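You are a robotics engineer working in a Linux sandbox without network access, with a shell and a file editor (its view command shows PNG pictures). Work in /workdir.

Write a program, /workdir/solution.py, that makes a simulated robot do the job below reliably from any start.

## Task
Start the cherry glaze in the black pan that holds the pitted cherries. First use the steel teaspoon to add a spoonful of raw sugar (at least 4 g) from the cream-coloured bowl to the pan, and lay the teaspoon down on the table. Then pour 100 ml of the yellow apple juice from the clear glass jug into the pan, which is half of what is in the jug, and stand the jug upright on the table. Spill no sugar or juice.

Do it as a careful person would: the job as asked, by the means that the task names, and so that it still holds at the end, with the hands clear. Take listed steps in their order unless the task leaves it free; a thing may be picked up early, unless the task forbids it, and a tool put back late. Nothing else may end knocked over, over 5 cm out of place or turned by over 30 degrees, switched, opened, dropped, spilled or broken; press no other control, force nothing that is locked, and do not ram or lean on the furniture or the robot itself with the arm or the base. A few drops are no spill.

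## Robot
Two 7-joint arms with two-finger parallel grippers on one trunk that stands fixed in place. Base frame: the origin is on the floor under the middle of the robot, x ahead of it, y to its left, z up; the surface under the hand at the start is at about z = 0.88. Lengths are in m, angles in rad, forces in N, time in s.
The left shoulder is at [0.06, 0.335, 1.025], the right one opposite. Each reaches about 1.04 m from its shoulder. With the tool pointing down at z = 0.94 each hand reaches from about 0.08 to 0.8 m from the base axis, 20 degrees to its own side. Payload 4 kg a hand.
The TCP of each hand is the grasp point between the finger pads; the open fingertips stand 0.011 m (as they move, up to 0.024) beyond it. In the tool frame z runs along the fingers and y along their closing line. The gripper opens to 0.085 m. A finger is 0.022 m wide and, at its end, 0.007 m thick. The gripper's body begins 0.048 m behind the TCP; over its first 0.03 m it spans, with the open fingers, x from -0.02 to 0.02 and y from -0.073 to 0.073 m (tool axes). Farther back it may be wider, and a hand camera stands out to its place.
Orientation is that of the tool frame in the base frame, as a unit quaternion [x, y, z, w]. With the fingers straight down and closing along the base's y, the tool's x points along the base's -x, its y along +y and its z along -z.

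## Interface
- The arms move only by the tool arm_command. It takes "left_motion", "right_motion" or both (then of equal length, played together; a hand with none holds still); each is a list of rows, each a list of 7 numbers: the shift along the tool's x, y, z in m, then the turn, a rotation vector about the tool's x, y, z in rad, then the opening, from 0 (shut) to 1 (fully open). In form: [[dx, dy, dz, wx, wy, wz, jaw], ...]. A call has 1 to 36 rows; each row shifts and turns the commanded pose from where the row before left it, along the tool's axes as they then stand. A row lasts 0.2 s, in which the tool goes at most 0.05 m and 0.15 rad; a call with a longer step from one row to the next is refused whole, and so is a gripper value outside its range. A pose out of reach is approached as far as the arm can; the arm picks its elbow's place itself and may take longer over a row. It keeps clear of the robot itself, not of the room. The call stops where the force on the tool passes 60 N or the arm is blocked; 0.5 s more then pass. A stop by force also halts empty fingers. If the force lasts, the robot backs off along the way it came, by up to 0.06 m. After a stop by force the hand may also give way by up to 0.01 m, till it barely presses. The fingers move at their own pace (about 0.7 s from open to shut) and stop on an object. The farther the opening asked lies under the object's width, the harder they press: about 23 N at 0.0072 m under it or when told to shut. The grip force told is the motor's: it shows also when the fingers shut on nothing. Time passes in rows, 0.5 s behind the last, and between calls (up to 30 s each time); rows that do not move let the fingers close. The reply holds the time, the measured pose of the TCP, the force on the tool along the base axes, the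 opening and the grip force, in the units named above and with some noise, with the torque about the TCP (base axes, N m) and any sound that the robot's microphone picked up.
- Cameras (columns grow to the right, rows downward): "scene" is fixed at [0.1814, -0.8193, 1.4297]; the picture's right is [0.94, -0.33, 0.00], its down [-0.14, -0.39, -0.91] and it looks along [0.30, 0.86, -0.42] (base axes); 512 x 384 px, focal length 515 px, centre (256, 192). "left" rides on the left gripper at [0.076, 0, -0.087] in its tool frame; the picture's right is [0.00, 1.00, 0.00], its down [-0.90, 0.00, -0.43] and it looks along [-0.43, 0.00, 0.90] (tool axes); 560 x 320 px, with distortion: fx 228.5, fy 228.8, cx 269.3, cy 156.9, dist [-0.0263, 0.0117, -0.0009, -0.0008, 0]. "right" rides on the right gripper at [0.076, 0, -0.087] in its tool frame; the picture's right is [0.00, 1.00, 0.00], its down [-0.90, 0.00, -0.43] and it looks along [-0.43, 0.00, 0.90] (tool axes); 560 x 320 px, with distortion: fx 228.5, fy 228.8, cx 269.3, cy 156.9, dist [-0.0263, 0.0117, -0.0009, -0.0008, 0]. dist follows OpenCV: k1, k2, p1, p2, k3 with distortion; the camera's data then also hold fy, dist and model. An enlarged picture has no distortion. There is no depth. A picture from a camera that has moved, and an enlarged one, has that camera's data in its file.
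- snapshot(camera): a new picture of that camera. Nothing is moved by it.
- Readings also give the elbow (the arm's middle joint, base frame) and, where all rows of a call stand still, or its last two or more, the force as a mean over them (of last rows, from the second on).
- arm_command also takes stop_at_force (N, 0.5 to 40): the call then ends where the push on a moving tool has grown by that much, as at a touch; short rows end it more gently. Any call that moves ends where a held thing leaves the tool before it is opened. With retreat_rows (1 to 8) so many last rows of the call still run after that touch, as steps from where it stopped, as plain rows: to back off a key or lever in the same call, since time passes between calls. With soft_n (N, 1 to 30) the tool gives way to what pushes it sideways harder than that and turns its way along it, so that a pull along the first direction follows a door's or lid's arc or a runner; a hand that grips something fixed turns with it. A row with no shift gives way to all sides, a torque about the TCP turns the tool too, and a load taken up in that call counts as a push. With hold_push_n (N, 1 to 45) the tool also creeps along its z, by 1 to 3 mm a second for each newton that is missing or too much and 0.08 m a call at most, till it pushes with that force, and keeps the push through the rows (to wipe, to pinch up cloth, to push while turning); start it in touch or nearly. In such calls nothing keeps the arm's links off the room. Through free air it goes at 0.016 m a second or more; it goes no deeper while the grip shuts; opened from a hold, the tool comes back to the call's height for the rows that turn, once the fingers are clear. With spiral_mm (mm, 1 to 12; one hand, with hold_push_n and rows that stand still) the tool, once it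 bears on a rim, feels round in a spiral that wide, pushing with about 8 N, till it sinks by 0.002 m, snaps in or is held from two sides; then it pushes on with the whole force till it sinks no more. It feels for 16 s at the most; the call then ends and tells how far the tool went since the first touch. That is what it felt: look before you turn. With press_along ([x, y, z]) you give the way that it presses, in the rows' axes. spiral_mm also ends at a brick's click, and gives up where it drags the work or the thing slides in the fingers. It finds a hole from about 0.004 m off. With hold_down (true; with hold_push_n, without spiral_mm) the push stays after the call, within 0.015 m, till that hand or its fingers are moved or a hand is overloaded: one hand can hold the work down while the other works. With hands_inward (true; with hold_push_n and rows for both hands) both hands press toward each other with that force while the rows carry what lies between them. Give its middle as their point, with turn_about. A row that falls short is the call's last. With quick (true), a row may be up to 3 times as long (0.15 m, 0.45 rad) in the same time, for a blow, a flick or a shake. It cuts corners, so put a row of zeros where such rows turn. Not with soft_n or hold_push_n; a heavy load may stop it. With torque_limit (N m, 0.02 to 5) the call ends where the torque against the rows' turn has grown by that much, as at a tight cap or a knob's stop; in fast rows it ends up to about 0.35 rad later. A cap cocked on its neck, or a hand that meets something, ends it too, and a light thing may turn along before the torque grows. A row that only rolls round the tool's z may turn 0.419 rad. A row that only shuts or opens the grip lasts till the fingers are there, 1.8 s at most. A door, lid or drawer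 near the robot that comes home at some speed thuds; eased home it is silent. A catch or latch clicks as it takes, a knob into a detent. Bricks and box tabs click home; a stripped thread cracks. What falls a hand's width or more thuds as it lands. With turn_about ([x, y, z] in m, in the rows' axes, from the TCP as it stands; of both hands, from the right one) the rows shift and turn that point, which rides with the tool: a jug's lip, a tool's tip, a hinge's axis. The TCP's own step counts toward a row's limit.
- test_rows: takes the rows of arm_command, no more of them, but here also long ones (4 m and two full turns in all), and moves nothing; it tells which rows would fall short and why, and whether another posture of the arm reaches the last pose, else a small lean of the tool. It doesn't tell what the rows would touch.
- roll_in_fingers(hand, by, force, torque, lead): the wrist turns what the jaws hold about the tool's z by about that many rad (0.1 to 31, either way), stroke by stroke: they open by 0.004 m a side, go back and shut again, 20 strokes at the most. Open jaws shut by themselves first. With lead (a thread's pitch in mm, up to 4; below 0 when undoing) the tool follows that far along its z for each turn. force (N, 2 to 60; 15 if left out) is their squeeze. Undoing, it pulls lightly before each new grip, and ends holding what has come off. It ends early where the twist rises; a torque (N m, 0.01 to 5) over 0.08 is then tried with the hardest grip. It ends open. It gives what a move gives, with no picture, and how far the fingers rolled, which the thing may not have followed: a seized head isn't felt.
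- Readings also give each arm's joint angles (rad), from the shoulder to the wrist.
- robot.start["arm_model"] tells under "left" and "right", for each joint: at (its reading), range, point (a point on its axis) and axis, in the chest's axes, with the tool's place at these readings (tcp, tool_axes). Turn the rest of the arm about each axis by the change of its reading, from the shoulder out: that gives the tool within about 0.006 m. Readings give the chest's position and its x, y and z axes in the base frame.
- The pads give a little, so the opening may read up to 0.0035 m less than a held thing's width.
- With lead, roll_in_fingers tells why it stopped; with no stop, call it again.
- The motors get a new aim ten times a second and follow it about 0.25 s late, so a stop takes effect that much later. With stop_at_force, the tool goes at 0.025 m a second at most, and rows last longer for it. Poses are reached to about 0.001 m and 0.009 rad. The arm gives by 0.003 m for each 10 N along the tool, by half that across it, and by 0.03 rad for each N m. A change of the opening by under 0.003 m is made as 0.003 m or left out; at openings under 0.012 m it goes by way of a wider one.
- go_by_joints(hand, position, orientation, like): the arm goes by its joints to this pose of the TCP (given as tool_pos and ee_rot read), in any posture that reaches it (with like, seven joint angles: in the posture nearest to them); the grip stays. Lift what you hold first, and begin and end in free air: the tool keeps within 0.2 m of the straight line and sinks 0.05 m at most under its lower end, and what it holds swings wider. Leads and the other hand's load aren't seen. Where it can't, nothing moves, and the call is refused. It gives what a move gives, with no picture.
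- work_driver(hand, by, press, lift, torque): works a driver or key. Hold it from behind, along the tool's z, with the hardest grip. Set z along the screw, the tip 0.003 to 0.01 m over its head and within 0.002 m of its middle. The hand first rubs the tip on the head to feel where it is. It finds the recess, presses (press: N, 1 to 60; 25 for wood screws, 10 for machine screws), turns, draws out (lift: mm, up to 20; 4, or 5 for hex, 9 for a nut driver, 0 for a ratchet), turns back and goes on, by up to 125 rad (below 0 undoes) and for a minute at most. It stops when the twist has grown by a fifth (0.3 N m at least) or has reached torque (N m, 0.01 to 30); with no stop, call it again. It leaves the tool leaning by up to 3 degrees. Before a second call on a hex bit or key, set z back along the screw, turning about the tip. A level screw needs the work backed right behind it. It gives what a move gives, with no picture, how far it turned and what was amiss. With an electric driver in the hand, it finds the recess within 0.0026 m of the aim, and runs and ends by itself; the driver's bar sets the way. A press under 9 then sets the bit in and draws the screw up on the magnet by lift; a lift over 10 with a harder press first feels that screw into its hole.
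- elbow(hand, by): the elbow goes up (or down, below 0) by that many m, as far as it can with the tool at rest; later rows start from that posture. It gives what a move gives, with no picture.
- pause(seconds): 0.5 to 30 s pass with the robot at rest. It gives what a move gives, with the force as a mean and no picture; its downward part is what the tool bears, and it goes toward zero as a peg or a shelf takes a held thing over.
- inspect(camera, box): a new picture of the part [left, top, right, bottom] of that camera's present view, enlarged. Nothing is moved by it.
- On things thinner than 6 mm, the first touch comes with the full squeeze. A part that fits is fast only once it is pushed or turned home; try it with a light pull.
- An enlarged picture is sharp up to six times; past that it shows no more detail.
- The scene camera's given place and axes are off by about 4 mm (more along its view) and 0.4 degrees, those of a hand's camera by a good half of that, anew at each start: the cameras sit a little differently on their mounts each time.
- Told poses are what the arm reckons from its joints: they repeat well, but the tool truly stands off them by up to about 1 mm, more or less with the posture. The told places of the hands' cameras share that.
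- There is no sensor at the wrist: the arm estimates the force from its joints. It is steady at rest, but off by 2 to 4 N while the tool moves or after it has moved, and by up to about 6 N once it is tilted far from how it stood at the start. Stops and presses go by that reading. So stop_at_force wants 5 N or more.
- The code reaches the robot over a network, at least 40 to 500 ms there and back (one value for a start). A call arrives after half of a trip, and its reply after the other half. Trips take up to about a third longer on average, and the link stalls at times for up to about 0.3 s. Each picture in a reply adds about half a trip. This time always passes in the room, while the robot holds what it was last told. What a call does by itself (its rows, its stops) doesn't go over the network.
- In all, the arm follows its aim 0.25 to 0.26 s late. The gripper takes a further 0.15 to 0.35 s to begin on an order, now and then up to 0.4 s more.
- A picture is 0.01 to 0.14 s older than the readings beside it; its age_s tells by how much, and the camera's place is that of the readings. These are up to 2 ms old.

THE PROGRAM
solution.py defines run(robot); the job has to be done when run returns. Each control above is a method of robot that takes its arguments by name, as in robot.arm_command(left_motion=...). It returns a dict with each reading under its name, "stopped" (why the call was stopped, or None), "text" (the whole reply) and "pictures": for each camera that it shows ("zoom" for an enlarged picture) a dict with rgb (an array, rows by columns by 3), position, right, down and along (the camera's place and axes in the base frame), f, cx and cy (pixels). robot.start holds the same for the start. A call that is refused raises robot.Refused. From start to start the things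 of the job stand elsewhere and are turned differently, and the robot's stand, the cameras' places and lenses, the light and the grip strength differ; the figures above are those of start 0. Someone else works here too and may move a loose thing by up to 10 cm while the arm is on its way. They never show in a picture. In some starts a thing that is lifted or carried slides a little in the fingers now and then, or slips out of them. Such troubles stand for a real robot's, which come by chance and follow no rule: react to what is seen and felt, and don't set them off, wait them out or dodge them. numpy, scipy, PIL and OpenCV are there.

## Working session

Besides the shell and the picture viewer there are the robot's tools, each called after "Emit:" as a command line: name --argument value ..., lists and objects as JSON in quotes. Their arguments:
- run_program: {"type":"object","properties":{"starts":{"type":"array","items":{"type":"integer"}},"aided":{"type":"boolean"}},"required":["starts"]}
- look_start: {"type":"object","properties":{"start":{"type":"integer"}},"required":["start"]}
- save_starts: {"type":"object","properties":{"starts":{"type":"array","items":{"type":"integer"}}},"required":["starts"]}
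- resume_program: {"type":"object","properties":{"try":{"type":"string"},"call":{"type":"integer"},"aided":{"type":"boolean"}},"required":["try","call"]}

Start 0 reads:
time_s: 0.0
left_tool_pos: [0.4319, 0.1584, 1.1458]
left_ee_rot: [-0.001, 1.0, 0.0, 0.001]
left_ft_force: [0.0, 0.0, 0.0]
left_moment: [0.0, 0.0, 0.0]
left_opening: 0.0852
left_gripper_force: 0.1
left_joint angles: [0.03, 0.274, -0.569, 1.262, 0.148, 1.644, 2.569]
left_elbow: [0.1709, 0.3332, 1.431]
right_tool_pos: [0.3406, -0.1597, 1.1777]
right_ee_rot: [0.001, 1.0, 0.0, 0.0]
right_ft_force: [0.0, 0.0, 0.0]
right_moment: [0.0, 0.0, 0.0]
right_opening: 0.0852
right_gripper_force: 0.1
right_joint angles: [0.557, 0.04, 0.016, 1.396, -0.002, 1.705, 2.601]
right_elbow: [0.0769, -0.3261, 1.4451]
chest position: [0.0, -0.0001, 1.0248]
chest axes: [[1.0, -0.0002, 0.0], [0.0002, 1.0, 0.0], [0.0, 0.0, 1.0]]
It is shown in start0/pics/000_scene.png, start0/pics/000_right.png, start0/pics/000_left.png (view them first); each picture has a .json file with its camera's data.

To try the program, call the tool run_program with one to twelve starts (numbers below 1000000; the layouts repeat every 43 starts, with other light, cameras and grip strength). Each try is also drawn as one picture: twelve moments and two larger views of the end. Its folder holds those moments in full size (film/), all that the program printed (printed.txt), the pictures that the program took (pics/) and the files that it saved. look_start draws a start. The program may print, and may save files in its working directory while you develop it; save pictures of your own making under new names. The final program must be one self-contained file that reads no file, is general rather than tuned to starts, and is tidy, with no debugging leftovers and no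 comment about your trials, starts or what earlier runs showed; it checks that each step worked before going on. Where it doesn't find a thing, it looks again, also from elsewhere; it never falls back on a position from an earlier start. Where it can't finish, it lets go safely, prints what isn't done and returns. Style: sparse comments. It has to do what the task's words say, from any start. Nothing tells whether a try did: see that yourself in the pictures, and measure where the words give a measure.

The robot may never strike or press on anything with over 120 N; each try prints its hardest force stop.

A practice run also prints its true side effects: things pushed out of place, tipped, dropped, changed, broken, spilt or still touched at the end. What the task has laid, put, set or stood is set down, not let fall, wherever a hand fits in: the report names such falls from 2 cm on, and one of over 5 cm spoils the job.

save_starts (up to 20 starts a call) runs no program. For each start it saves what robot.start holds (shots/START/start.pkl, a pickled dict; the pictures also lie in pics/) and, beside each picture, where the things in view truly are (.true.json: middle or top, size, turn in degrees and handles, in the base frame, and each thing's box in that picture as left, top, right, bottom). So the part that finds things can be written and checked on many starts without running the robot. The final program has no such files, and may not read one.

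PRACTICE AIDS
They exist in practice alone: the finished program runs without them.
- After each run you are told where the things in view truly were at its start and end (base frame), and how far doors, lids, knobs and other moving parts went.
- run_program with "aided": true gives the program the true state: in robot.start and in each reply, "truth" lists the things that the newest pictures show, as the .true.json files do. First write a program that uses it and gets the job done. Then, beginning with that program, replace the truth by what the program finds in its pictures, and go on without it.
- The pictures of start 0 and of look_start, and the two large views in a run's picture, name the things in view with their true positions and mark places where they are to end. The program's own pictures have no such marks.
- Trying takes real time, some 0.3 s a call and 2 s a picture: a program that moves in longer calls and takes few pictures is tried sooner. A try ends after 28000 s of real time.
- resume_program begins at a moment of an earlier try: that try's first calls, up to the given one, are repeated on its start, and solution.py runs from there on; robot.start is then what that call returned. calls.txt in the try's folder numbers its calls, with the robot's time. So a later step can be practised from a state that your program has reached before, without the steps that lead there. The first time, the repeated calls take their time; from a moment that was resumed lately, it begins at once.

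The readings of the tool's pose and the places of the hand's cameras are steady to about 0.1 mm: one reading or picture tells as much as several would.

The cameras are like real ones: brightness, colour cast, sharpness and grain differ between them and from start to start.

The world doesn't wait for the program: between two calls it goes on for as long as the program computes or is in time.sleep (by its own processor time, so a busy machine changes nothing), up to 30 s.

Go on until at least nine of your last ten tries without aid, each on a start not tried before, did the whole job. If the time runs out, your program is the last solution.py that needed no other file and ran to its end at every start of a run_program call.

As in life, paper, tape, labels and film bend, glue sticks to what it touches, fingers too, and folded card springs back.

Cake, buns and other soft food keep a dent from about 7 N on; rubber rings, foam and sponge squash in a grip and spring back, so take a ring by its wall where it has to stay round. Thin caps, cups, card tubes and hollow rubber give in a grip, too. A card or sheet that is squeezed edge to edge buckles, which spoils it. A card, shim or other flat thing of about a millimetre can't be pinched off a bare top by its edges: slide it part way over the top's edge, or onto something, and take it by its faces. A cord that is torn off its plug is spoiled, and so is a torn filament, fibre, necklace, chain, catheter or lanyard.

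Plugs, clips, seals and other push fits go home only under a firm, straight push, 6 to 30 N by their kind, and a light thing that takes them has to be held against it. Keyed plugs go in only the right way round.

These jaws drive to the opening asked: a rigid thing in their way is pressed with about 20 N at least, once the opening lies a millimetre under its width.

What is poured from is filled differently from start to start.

```bash
cd /workdir; ls -laR . | head -50; cat start0/pics/*.json; python3 -c "import cv2, numpy, scipy, sys; print(cv2.__version__, numpy.__version__, scipy.__version__, sys.version)"; nproc; free -g
```

```text
.:
total 16
drwxr-xr-x  4 agent agent 4096 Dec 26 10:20 .
drwxr-xr-x 22 root  root  4096 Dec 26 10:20 ..
drwxr-xr-x  2 agent agent 4096 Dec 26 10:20 pics
drwxr-xr-x  3 agent agent 4096 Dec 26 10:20 start0

./pics:
total 8
drwxr-xr-x 2 agent agent 4096 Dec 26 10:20 .
drwxr-xr-x 4 agent agent 4096 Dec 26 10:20 ..

./start0:
total 12
drwxr-xr-x 3 agent agent 4096 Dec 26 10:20 .
drwxr-xr-x 4 agent agent 4096 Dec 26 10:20 ..
drwxr-xr-x 2 agent agent 4096 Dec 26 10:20 pics

./start0/pics:
total 904
drwxr-xr-x 2 agent agent   4096 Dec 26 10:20 .
drwxr-xr-x 3 agent agent   4096 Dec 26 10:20 ..
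-rw-r--r-- 1 agent agent    275 Jan  1  1970 000_left.json
-rw-r--r-- 1 agent agent 280822 Jan  1  1970 000_left.png
-rw-r--r-- 1 agent agent    277 Jan  1  1970 000_right.json
-rw-r--r-- 1 agent agent 261437 Jan  1  1970 000_right.png
-rw-r--r-- 1 agent agent    197 Jan  1  1970 000_scene.json
-rw-r--r-- 1 agent agent 359986 Jan  1  1970 000_scene.png
{"position": [0.3557, 0.1596, 1.233], "right": [-0.0004, 1.0, 0.0017], "down": [0.9018, -0.0004, 0.4324], "along": [0.4324, 0.0017, -0.9018], "f": 228.5, "cx": 269.3, "cy": 156.9, "fy": 228.8, "dist": [-0.0263, 0.0117, -0.0009, -0.0008, 0], "model": "radial", "age_s": 0.041}{"position": [0.2649, -0.1592, 1.2652], "right": [0.0022, 1.0, 0.0008], "down": [0.9029, -0.0023, 0.4299], "along": [0.4299, -0.0003, -0.9029], "f": 228.5, "cx": 269.3, "cy": 156.9, "fy": 228.8, "dist": [-0.0263, 0.0117, -0.0009, -0.0008, 0], "model": "radial", "age_s": 0.049}{"position": [0.1814, -0.8193, 1.4297], "right": [0.9444, -0.3288, 0.0], "down": [-0.137, -0.3935, -0.909], "along": [0.2989, 0.8585, -0.4167], "f": 515.2, "cx": 256.0, "cy": 192.0, "age_s": 0.033}4.12.0 2.3.5 1.16.1 3.13.15 (main, Aug  5 2026, 12:25:43) [GCC 15.3.0]
2
               total        used        free      shared  buff/cache   available
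Mem:               3           0           3           0           0           3
Swap:              0           0           0
```

View /workdir/start0/pics/000_scene.png

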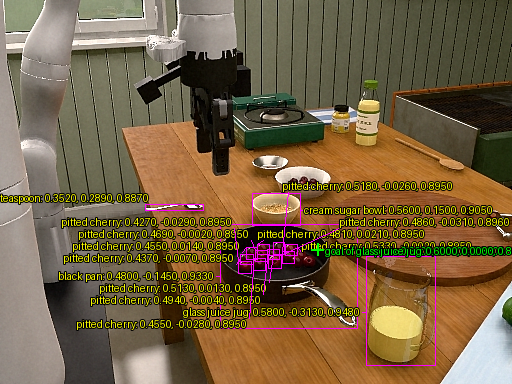

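View /workdir/start0/pics/000_right.png

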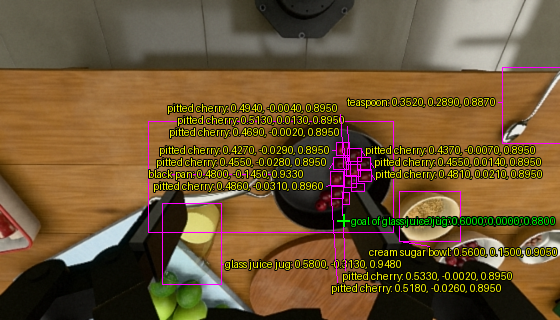

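View /workdir/start0/pics/000_left.png

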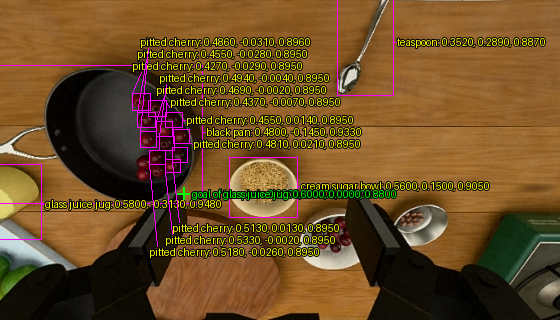

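Emit:
save_starts --starts '[0,1,2,3,4,5,6,7,8,9,10,11,12,13,14,15,16,17,18,19]'

```text
shots/0: start.pkl, pics/000_scene.true.json, pics/000_right.true.json, pics/000_left.true.json
shots/1: start.pkl, pics/000_scene.true.json, pics/000_right.true.json, pics/000_left.true.json
shots/2: start.pkl, pics/000_scene.true.json, pics/000_right.true.json, pics/000_left.true.json
shots/3: start.pkl, pics/000_scene.true.json, pics/000_right.true.json, pics/000_left.true.json
shots/4: start.pkl, pics/000_scene.true.json, pics/000_right.true.json, pics/000_left.true.json
shots/5: start.pkl, pics/000_scene.true.json, pics/000_right.true.json, pics/000_left.true.json
shots/6: start.pkl, pics/000_scene.true.json, pics/000_right.true.json, pics/000_left.true.json
shots/7: start.pkl, pics/000_scene.true.json, pics/000_right.true.json, pics/000_left.true.json
shots/8: start.pkl, pics/000_scene.true.json, pics/000_right.true.json, pics/000_left.true.json
shots/9: start.pkl, pics/000_scene.true.json, pics/000_right.true.json, pics/000_left.true.json
shots/10: start.pkl, pics/000_scene.true.json, pics/000_right.true.json, pics/000_left.true.json
shots/11: start.pkl, pics/000_scene.true.json, pics/000_right.true.json, pics/000_left.true.json
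shots/12: start.pkl, pics/000_scene.true.json, pics/000_right.true.json, pics/000_left.true.json
shots/13: start.pkl, pics/000_scene.true.json, pics/000_right.true.json, pics/000_left.true.json
shots/14: start.pkl, pics/000_scene.true.json, pics/000_right.true.json, pics/000_left.true.json
shots/15: start.pkl, pics/000_scene.true.json, pics/000_right.true.json, pics/000_left.true.json
shots/16: start.pkl, pics/000_scene.true.json, pics/000_right.true.json, pics/000_left.true.json
shots/17: start.pkl, pics/000_scene.true.json, pics/000_right.true.json, pics/000_left.true.json
shots/18: start.pkl, pics/000_scene.true.json, pics/000_right.true.json, pics/000_left.true.json
shots/19: start.pkl, pics/000_scene.true.json, pics/000_right.true.json, pics/000_left.true.json
```

```bash
cd /workdir; ls -R shots/0; for c in scene left right; do cat shots/0/pics/000_$c.true.json; echo; done; python3 -c "
import pickle
d=pickle.load(open('shots/0/start.pkl','rb'))
for k,v in d.items():
    if k=='pictures':
        for c,p in v.items(): print(c,{a:(b if a!='rgb' else b.shape) for a,b in p.items()})
    else: print(k,':',v)
"
```

```text
shots/0:
pics
start.pkl

shots/0/pics:
000_left.json
000_left.png
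000_left.true.json
000_right.json
000_right.png
000_right.true.json
000_scene.json
000_scene.png
000_scene.true.json
{"time_s": 0.0, "things": [{"name": "teaspoon", "centre": [0.352, 0.289, 0.887], "size": [0.14, 0.029, 0.014], "yaw": -20.0, "tilt": 1, "foot_top_z": [0.88, 0.894], "handles": [[0.334, 0.295, 0.887]], "box": [145, 204, 203, 210]}, {"name": "cream sugar bowl", "centre": [0.56, 0.15, 0.905], "size": [0.108, 0.108, 0.049], "yaw": -90.0, "tilt": 0, "foot_top_z": [0.88, 0.929], "box": [252, 193, 300, 225]}, {"name": "black pan", "centre": [0.48, -0.145, 0.933], "size": [0.395, 0.205, 0.106], "yaw": -90.0, "tilt": 0, "foot_top_z": [0.88, 0.986], "handles": [[0.48, -0.268, 0.974]], "box": [220, 224, 357, 328]}, {"name": "wooden table", "top": [0.6, 0.0, 0.88], "size": [1.9, 0.54], "yaw": -90.0}, {"name": "glass juice jug", "centre": [0.58, -0.313, 0.948], "size": [0.13, 0.084, 0.136], "yaw": -90.0, "tilt": 0, "foot_top_z": [0.88, 1.016], "handles": [[0.58, -0.372, 0.968]], "box": [366, 256, 435, 365]}, {"name": "pitted cherry", "centre": [0.455, 0.014, 0.895], "size": [0.024, 0.023, 0.02], "yaw": 32.0, "tilt": 51, "foot_top_z": [0.876, 0.914], "box": [246, 247, 257, 259]}, {"name": "pitted cherry", "centre": [0.481, 0.021, 0.895], "size": [0.023, 0.022, 0.02], "yaw": -51.0, "tilt": 44, "foot_top_z": [0.879, 0.91], "box": [257, 244, 269, 254]}, {"name": "pitted cherry", "centre": [0.437, -0.007, 0.895], "size": [0.024, 0.023, 0.021], "yaw": -30.0, "tilt": 15, "foot_top_z": [0.881, 0.91], "box": [240, 254, 253, 264]}, {"name": "pitted cherry", "centre": [0.469, -0.002, 0.895], "size": [0.024, 0.023, 0.02], "yaw": -103.0, "tilt": 32, "foot_top_z": [0.88, 0.91], "box": [255, 250, 267, 261]}, {"name": "pitted cherry", "centre": [0.513, 0.013, 0.895], "size": [0.024, 0.023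, 0.021], "yaw": -143.0, "tilt": 55, "foot_top_z": [0.876, 0.915], "box": [273, 242, 284, 254]}, {"name": "pitted cherry", "centre": [0.494, -0.004, 0.895], "size": [0.023, 0.022, 0.02], "yaw": 180.0, "tilt": 8, "foot_top_z": [0.883, 0.906], "box": [267, 249, 279, 259]}, {"name": "pitted cherry", "centre": [0.427, -0.029, 0.895], "size": [0.024, 0.023, 0.02], "yaw": -2.0, "tilt": 8, "foot_top_z": [0.883, 0.907], "box": [238, 261, 251, 273]}, {"name": "pitted cherry", "centre": [0.455, -0.028, 0.895], "size": [0.023, 0.022, 0.02], "yaw": -78.0, "tilt": 15, "foot_top_z": [0.882, 0.907], "box": [253, 258, 265, 270]}, {"name": "pitted cherry", "centre": [0.533, -0.002, 0.895], "size": [0.024, 0.023, 0.021], "yaw": 102.0, "tilt": 38, "foot_top_z": [0.876, 0.914], "box": [285, 244, 297, 255]}, {"name": "pitted cherry", "centre": [0.486, -0.031, 0.896], "size": [0.024, 0.023, 0.021], "yaw": -159.0, "tilt": 55, "foot_top_z": [0.876, 0.916], "box": [268, 255, 281, 268]}, {"name": "pitted cherry", "centre": [0.518, -0.026, 0.895], "size": [0.024, 0.023, 0.02], "yaw": 127.0, "tilt": 67, "foot_top_z": [0.878, 0.912], "box": [282, 251, 294, 263]}]}
{"time_s": 0.0, "things": [{"name": "teaspoon", "centre": [0.352, 0.289, 0.887], "size": [0.14, 0.029, 0.014], "yaw": -20.0, "tilt": 1, "foot_top_z": [0.88, 0.894], "handles": [[0.334, 0.295, 0.887]], "box": [337, -11, 393, 95]}, {"name": "cream sugar bowl", "centre": [0.56, 0.15, 0.905], "size": [0.108, 0.108, 0.049], "yaw": -90.0, "tilt": 0, "foot_top_z": [0.88, 0.929], "box": [229, 157, 297, 217]}, {"name": "black pan", "centre": [0.48, -0.145, 0.933], "size": [0.395, 0.205, 0.106], "yaw": -90.0, "tilt": 0, "foot_top_z": [0.88, 0.986], "handles": [[0.48, -0.268, 0.974]], "box": [-27, 65, 202, 203]}, {"name": "wooden table", "top": [0.6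, 0.0, 0.88], "size": [1.9, 0.54], "yaw": -90.0}, {"name": "glass juice jug", "centre": [0.58, -0.313, 0.948], "size": [0.13, 0.084, 0.136], "yaw": -90.0, "tilt": 0, "foot_top_z": [0.88, 1.016], "handles": [[0.58, -0.372, 0.968]], "box": [-26, 164, 41, 239]}, {"name": "pitted cherry", "centre": [0.455, 0.014, 0.895], "size": [0.024, 0.023, 0.02], "yaw": 32.0, "tilt": 51, "foot_top_z": [0.876, 0.914], "box": [165, 112, 182, 127]}, {"name": "pitted cherry", "centre": [0.481, 0.021, 0.895], "size": [0.023, 0.022, 0.02], "yaw": -51.0, "tilt": 44, "foot_top_z": [0.879, 0.91], "box": [173, 129, 189, 143]}, {"name": "pitted cherry", "centre": [0.437, -0.007, 0.895], "size": [0.024, 0.023, 0.021], "yaw": -30.0, "tilt": 15, "foot_top_z": [0.881, 0.91], "box": [148, 100, 166, 116]}, {"name": "pitted cherry", "centre": [0.469, -0.002, 0.895], "size": [0.024, 0.023, 0.02], "yaw": -103.0, "tilt": 32, "foot_top_z": [0.88, 0.91], "box": [156, 121, 172, 136]}, {"name": "pitted cherry", "centre": [0.513, 0.013, 0.895], "size": [0.024, 0.023, 0.021], "yaw": -143.0, "tilt": 55, "foot_top_z": [0.876, 0.915], "box": [172, 147, 187, 162]}, {"name": "pitted cherry", "centre": [0.494, -0.004, 0.895], "size": [0.023, 0.022, 0.02], "yaw": 180.0, "tilt": 8, "foot_top_z": [0.883, 0.906], "box": [159, 136, 174, 150]}, {"name": "pitted cherry", "centre": [0.427, -0.029, 0.895], "size": [0.024, 0.023, 0.02], "yaw": -2.0, "tilt": 8, "foot_top_z": [0.883, 0.907], "box": [132, 93, 150, 110]}, {"name": "pitted cherry", "centre": [0.455, -0.028, 0.895], "size": [0.023, 0.022, 0.02], "yaw": -78.0, "tilt": 15, "foot_top_z": [0.882, 0.907], "box": [137, 112, 155, 127]}, {"name": "pitted cherry", "centre": [0.533, -0.002, 0.895], "size": [0.024, 0.023, 0.021], "yaw": 102.0, "tilt": 38, "foot_top_z": [0.876, 0.914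], "box": [165, 159, 180, 172]}, {"name": "pitted cherry", "centre": [0.486, -0.031, 0.896], "size": [0.024, 0.023, 0.021], "yaw": -159.0, "tilt": 55, "foot_top_z": [0.876, 0.916], "box": [140, 131, 156, 147]}, {"name": "pitted cherry", "centre": [0.518, -0.026, 0.895], "size": [0.024, 0.023, 0.02], "yaw": 127.0, "tilt": 67, "foot_top_z": [0.878, 0.912], "box": [149, 150, 165, 164]}]}
{"time_s": 0.0, "things": [{"name": "teaspoon", "centre": [0.352, 0.289, 0.887], "size": [0.14, 0.029, 0.014], "yaw": -20.0, "tilt": 1, "foot_top_z": [0.88, 0.894], "handles": [[0.334, 0.295, 0.887]], "box": [502, 67, 564, 143]}, {"name": "cream sugar bowl", "centre": [0.56, 0.15, 0.905], "size": [0.108, 0.108, 0.049], "yaw": -90.0, "tilt": 0, "foot_top_z": [0.88, 0.929], "box": [399, 191, 460, 241]}, {"name": "black pan", "centre": [0.48, -0.145, 0.933], "size": [0.395, 0.205, 0.106], "yaw": -90.0, "tilt": 0, "foot_top_z": [0.88, 0.986], "handles": [[0.48, -0.268, 0.974]], "box": [148, 121, 393, 232]}, {"name": "wooden table", "top": [0.6, 0.0, 0.88], "size": [1.9, 0.54], "yaw": -90.0}, {"name": "glass juice jug", "centre": [0.58, -0.313, 0.948], "size": [0.13, 0.084, 0.136], "yaw": -90.0, "tilt": 0, "foot_top_z": [0.88, 1.016], "handles": [[0.58, -0.372, 0.968]], "box": [162, 203, 221, 284]}, {"name": "pitted cherry", "centre": [0.455, 0.014, 0.895], "size": [0.024, 0.023, 0.02], "yaw": 32.0, "tilt": 51, "foot_top_z": [0.876, 0.914], "box": [357, 157, 370, 170]}, {"name": "pitted cherry", "centre": [0.481, 0.021, 0.895], "size": [0.023, 0.022, 0.02], "yaw": -51.0, "tilt": 44, "foot_top_z": [0.879, 0.91], "box": [358, 169, 371, 181]}, {"name": "pitted cherry", "centre": [0.437, -0.007, 0.895], "size": [0.024, 0.023, 0.021], "yaw": -30.0, "tilt": 15, "foot_top_z": [0.881, 0.91], "box": [347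, 148, 361, 161]}, {"name": "pitted cherry", "centre": [0.469, -0.002, 0.895], "size": [0.024, 0.023, 0.02], "yaw": -103.0, "tilt": 32, "foot_top_z": [0.88, 0.91], "box": [346, 164, 360, 176]}, {"name": "pitted cherry", "centre": [0.513, 0.013, 0.895], "size": [0.024, 0.023, 0.021], "yaw": -143.0, "tilt": 55, "foot_top_z": [0.876, 0.915], "box": [351, 183, 364, 191]}, {"name": "pitted cherry", "centre": [0.494, -0.004, 0.895], "size": [0.023, 0.022, 0.02], "yaw": 180.0, "tilt": 8, "foot_top_z": [0.883, 0.906], "box": [344, 175, 356, 187]}, {"name": "pitted cherry", "centre": [0.427, -0.029, 0.895], "size": [0.024, 0.023, 0.02], "yaw": -2.0, "tilt": 8, "foot_top_z": [0.883, 0.907], "box": [336, 142, 349, 155]}, {"name": "pitted cherry", "centre": [0.455, -0.028, 0.895], "size": [0.023, 0.022, 0.02], "yaw": -78.0, "tilt": 15, "foot_top_z": [0.882, 0.907], "box": [333, 157, 348, 169]}, {"name": "pitted cherry", "centre": [0.533, -0.002, 0.895], "size": [0.024, 0.023, 0.021], "yaw": 102.0, "tilt": 38, "foot_top_z": [0.876, 0.914], "box": [342, 192, 349, 204]}, {"name": "pitted cherry", "centre": [0.486, -0.031, 0.896], "size": [0.024, 0.023, 0.021], "yaw": -159.0, "tilt": 55, "foot_top_z": [0.876, 0.916], "box": [330, 171, 343, 185]}, {"name": "pitted cherry", "centre": [0.518, -0.026, 0.895], "size": [0.024, 0.023, 0.02], "yaw": 127.0, "tilt": 67, "foot_top_z": [0.878, 0.912], "box": [331, 186, 343, 198]}]}
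stopped : None
text : time_s: 0.0
left_tool_pos: [0.4319, 0.1584, 1.1458]
left_ee_rot: [-0.001, 1.0, 0.0, 0.001]
left_ft_force: [0.0, 0.0, 0.0]
left_moment: [0.0, 0.0, 0.0]
left_opening: 0.0852
left_gripper_force: 0.1
left_joint angles: [0.03, 0.274, -0.569, 1.262, 0.148, 1.644, 2.569]
left_elbow: [0.1709, 0.3332, 1.431]
right_tool_pos: [0.3406, -0.1597, 1.1777]
right_ee_rot: [0.001, 1.0, 0.0, 0.0]
right_ft_force: [0.0, 0.0, 0.0]
right_moment: [0.0, 0.0, 0.0]
right_opening: 0.0852
right_gripper_force: 0.1
right_joint angles: [0.557, 0.04, 0.016, 1.396, -0.002, 1.705, 2.601]
right_elbow: [0.0769, -0.3261, 1.4451]
chest position: [0.0, -0.0001, 1.0248]
chest axes: [[1.0, -0.0002, 0.0], [0.0002, 1.0, 0.0], [0.0, 0.0, 1.0]]
time_s : 0.0
left_tool_pos : [0.4319, 0.1584, 1.1458]
left_ee_rot : [-0.001, 1.0, 0.0, 0.001]
left_ft_force : [0.0, 0.0, 0.0]
left_moment : [0.0, 0.0, 0.0]
left_opening : 0.0852
left_gripper_force : 0.1
left_joint angles : [0.03, 0.274, -0.569, 1.262, 0.148, 1.644, 2.569]
left_elbow : [0.1709, 0.3332, 1.431]
right_tool_pos : [0.3406, -0.1597, 1.1777]
right_ee_rot : [0.001, 1.0, 0.0, 0.0]
right_ft_force : [0.0, 0.0, 0.0]
right_moment : [0.0, 0.0, 0.0]
right_opening : 0.0852
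right_gripper_force : 0.1
right_joint angles : [0.557, 0.04, 0.016, 1.396, -0.002, 1.705, 2.601]
right_elbow : [0.0769, -0.3261, 1.4451]
chest position : [0.0, -0.0001, 1.0248]
chest axes : [[1.0, -0.0002, 0.0], [0.0002, 1.0, 0.0], [0.0, 0.0, 1.0]]
scene {'position': array([ 0.1814, -0.8193,  1.4297]), 'right': array([ 0.9444, -0.3288,  0.    ]), 'down': array([-0.137 , -0.3935, -0.909 ]), 'along': array([ 0.2989,  0.8585, -0.4167]), 'f': 515.2, 'cx': 256.0, 'cy': 192.0, 'age_s': 0.033, 'rgb': (384, 512, 3)}
right {'position': array([ 0.2649, -0.1592,  1.2652]), 'right': array([2.2e-03, 1.0e+00, 8.0e-04]), 'down': array([ 0.9029, -0.0023,  0.4299]), 'along': array([ 4.299e-01, -3.000e-04, -9.029e-01]), 'f': 228.5, 'cx': 269.3, 'cy': 156.9, 'fy': 228.8, 'dist': array([-0.0263,  0.0117, -0.0009, -0.0008,  0.    ]), 'model': 'radial', 'age_s': 0.049, 'rgb': (320, 560, 3)}
left {'position': array([0.3557, 0.1596, 1.233 ]), 'right': array([-4.0e-04,  1.0e+00,  1.7e-03]), 'down': array([ 9.018e-01, -4.000e-04,  4.324e-01]), 'along': array([ 0.4324,  0.0017, -0.9018]), 'f': 228.5, 'cx': 269.3, 'cy': 156.9, 'fy': 228.8, 'dist': array([-0.0263,  0.0117, -0.0009, -0.0008,  0.    ]), 'model': 'radial', 'age_s': 0.041, 'rgb': (320, 560, 3)}
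arm_model : {'left': {'at': [0.02932, 0.27454, -0.5695, 1.26187, 0.14888, 1.64427, 2.56982], 'range': [[-3.05433, 3.05433], [-2.19911, 2.19911], [-3.05433, 3.05433], [0.03491, 2.53073], [-3.05433, 3.05433], [-2.04204, 2.04204], [-3.05433, 3.05433]], 'point': [[0.06, 0.33, -0.1284], [0.0602, 0.3354, 0.0], [0.1174, 0.3401, 0.2025], [0.1709, 0.3331, 0.4059], [0.3424, 0.2156, 0.4225], [0.4312, 0.1584, 0.4305], [0.4315, 0.1584, 0.263]], 'axis': [[0.0, 0.0, -1.0], [0.0293, 0.9996, 0.0], [0.271, -0.0079, 0.9625], [0.5435, 0.8266, -0.1462], [0.8393, -0.5385, 0.0752], [0.5399, 0.8417, 0.0017], [0.0024, 0.0005, -1.0]], 'slides': [False, False, False, False, False, False, False], 'tcp': [0.4318, 0.1584, 0.121], 'tool_axes': [[-1.0, -0.0014, -0.0024], [-0.0014, 1.0, 0.0005], [0.0024, 0.0005, -1.0]]}, 'right': {'at': [0.55693, 0.04032, 0.01641, 1.39661, -0.00087, 1.70554, 2.59967], 'range': [[-3.05433, 3.05433], [-2.19911, 2.19911], [-3.05433, 3.05433], [0.03491, 2.53073], [-3.05433, 3.05433], [-2.04204, 2.04204], [-3.05433, 3.05433]], 'point': [[0.06, -0.33, -0.1284], [0.0628, -0.3346, 0.0], [0.0734, -0.3355, 0.2102], [0.0774, -0.3255, 0.4204], [0.2512, -0.2138, 0.4482], [0.3411, -0.1596, 0.4624], [0.3409, -0.1595, 0.2949]], 'axis': [[0.0, 0.0, 1.0], [-0.5286, 0.8489, 0.0], [-0.0343, -0.0213, -0.9992], [-0.5146, 0.8574, -0.0007], [-0.8497, -0.51, -0.1335], [-0.5147, 0.8574, 0.0002], [0.0008, 0.0002, 1.0]], 'slides': [False, False, False, False, False, False, False], 'tcp': [0.3408, -0.1595, 0.1529], 'tool_axes': [[-1.0, 0.0012, 0.0008], [0.0012, 1.0, -0.0002], [-0.0008, -0.0002, -1.0]]}}
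```

Emit:
save_starts --starts '[20,21,22,23,24,25,26,27,28,29,30,31,32,33,34,35,36,37,38,39]'

```text
shots/20: start.pkl, pics/000_scene.true.json, pics/000_right.true.json, pics/000_left.true.json
shots/21: start.pkl, pics/000_scene.true.json, pics/000_right.true.json, pics/000_left.true.json
shots/22: start.pkl, pics/000_scene.true.json, pics/000_right.true.json, pics/000_left.true.json
shots/23: start.pkl, pics/000_scene.true.json, pics/000_right.true.json, pics/000_left.true.json
shots/24: start.pkl, pics/000_scene.true.json, pics/000_right.true.json, pics/000_left.true.json
shots/25: start.pkl, pics/000_scene.true.json, pics/000_right.true.json, pics/000_left.true.json
shots/26: start.pkl, pics/000_scene.true.json, pics/000_right.true.json, pics/000_left.true.json
shots/27: start.pkl, pics/000_scene.true.json, pics/000_right.true.json, pics/000_left.true.json
shots/28: start.pkl, pics/000_scene.true.json, pics/000_right.true.json, pics/000_left.true.json
shots/29: start.pkl, pics/000_scene.true.json, pics/000_right.true.json, pics/000_left.true.json
shots/30: start.pkl, pics/000_scene.true.json, pics/000_right.true.json, pics/000_left.true.json
shots/31: start.pkl, pics/000_scene.true.json, pics/000_right.true.json, pics/000_left.true.json
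shots/32: start.pkl, pics/000_scene.true.json, pics/000_right.true.json, pics/000_left.true.json
shots/33: start.pkl, pics/000_scene.true.json, pics/000_right.true.json, pics/000_left.true.json
shots/34: start.pkl, pics/000_scene.true.json, pics/000_right.true.json, pics/000_left.true.json
shots/35: start.pkl, pics/000_scene.true.json, pics/000_right.true.json, pics/000_left.true.json
shots/36: start.pkl, pics/000_scene.true.json, pics/000_right.true.json, pics/000_left.true.json
shots/37: start.pkl, pics/000_scene.true.json, pics/000_right.true.json, pics/000_left.true.json
shots/38: start.pkl, pics/000_scene.true.json, pics/000_right.true.json, pics/000_left.true.json
shots/39: start.pkl, pics/000_scene.true.json, pics/000_right.true.json, pics/000_left.true.json
```

Emit:
save_starts --starts '[40,41,42,43,44,45,46,47,48,49,50,51,52,53,54,55,56,57,58,59]'

```text
shots/40: start.pkl, pics/000_scene.true.json, pics/000_right.true.json, pics/000_left.true.json
shots/41: start.pkl, pics/000_scene.true.json, pics/000_right.true.json, pics/000_left.true.json
shots/42: start.pkl, pics/000_scene.true.json, pics/000_right.true.json, pics/000_left.true.json
shots/43: start.pkl, pics/000_scene.true.json, pics/000_right.true.json, pics/000_left.true.json
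shots/44: start.pkl, pics/000_scene.true.json, pics/000_right.true.json, pics/000_left.true.json
shots/45: start.pkl, pics/000_scene.true.json, pics/000_right.true.json, pics/000_left.true.json
shots/46: start.pkl, pics/000_scene.true.json, pics/000_right.true.json, pics/000_left.true.json
shots/47: start.pkl, pics/000_scene.true.json, pics/000_right.true.json, pics/000_left.true.json
shots/48: start.pkl, pics/000_scene.true.json, pics/000_right.true.json, pics/000_left.true.json
shots/49: start.pkl, pics/000_scene.true.json, pics/000_right.true.json, pics/000_left.true.json
shots/50: start.pkl, pics/000_scene.true.json, pics/000_right.true.json, pics/000_left.true.json
shots/51: start.pkl, pics/000_scene.true.json, pics/000_right.true.json, pics/000_left.true.json
shots/52: start.pkl, pics/000_scene.true.json, pics/000_right.true.json, pics/000_left.true.json
shots/53: start.pkl, pics/000_scene.true.json, pics/000_right.true.json, pics/000_left.true.json
shots/54: start.pkl, pics/000_scene.true.json, pics/000_right.true.json, pics/000_left.true.json
shots/55: start.pkl, pics/000_scene.true.json, pics/000_right.true.json, pics/000_left.true.json
shots/56: start.pkl, pics/000_scene.true.json, pics/000_right.true.json, pics/000_left.true.json
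shots/57: start.pkl, pics/000_scene.true.json, pics/000_right.true.json, pics/000_left.true.json
shots/58: start.pkl, pics/000_scene.true.json, pics/000_right.true.json, pics/000_left.true.json
shots/59: start.pkl, pics/000_scene.true.json, pics/000_right.true.json, pics/000_left.true.json
```

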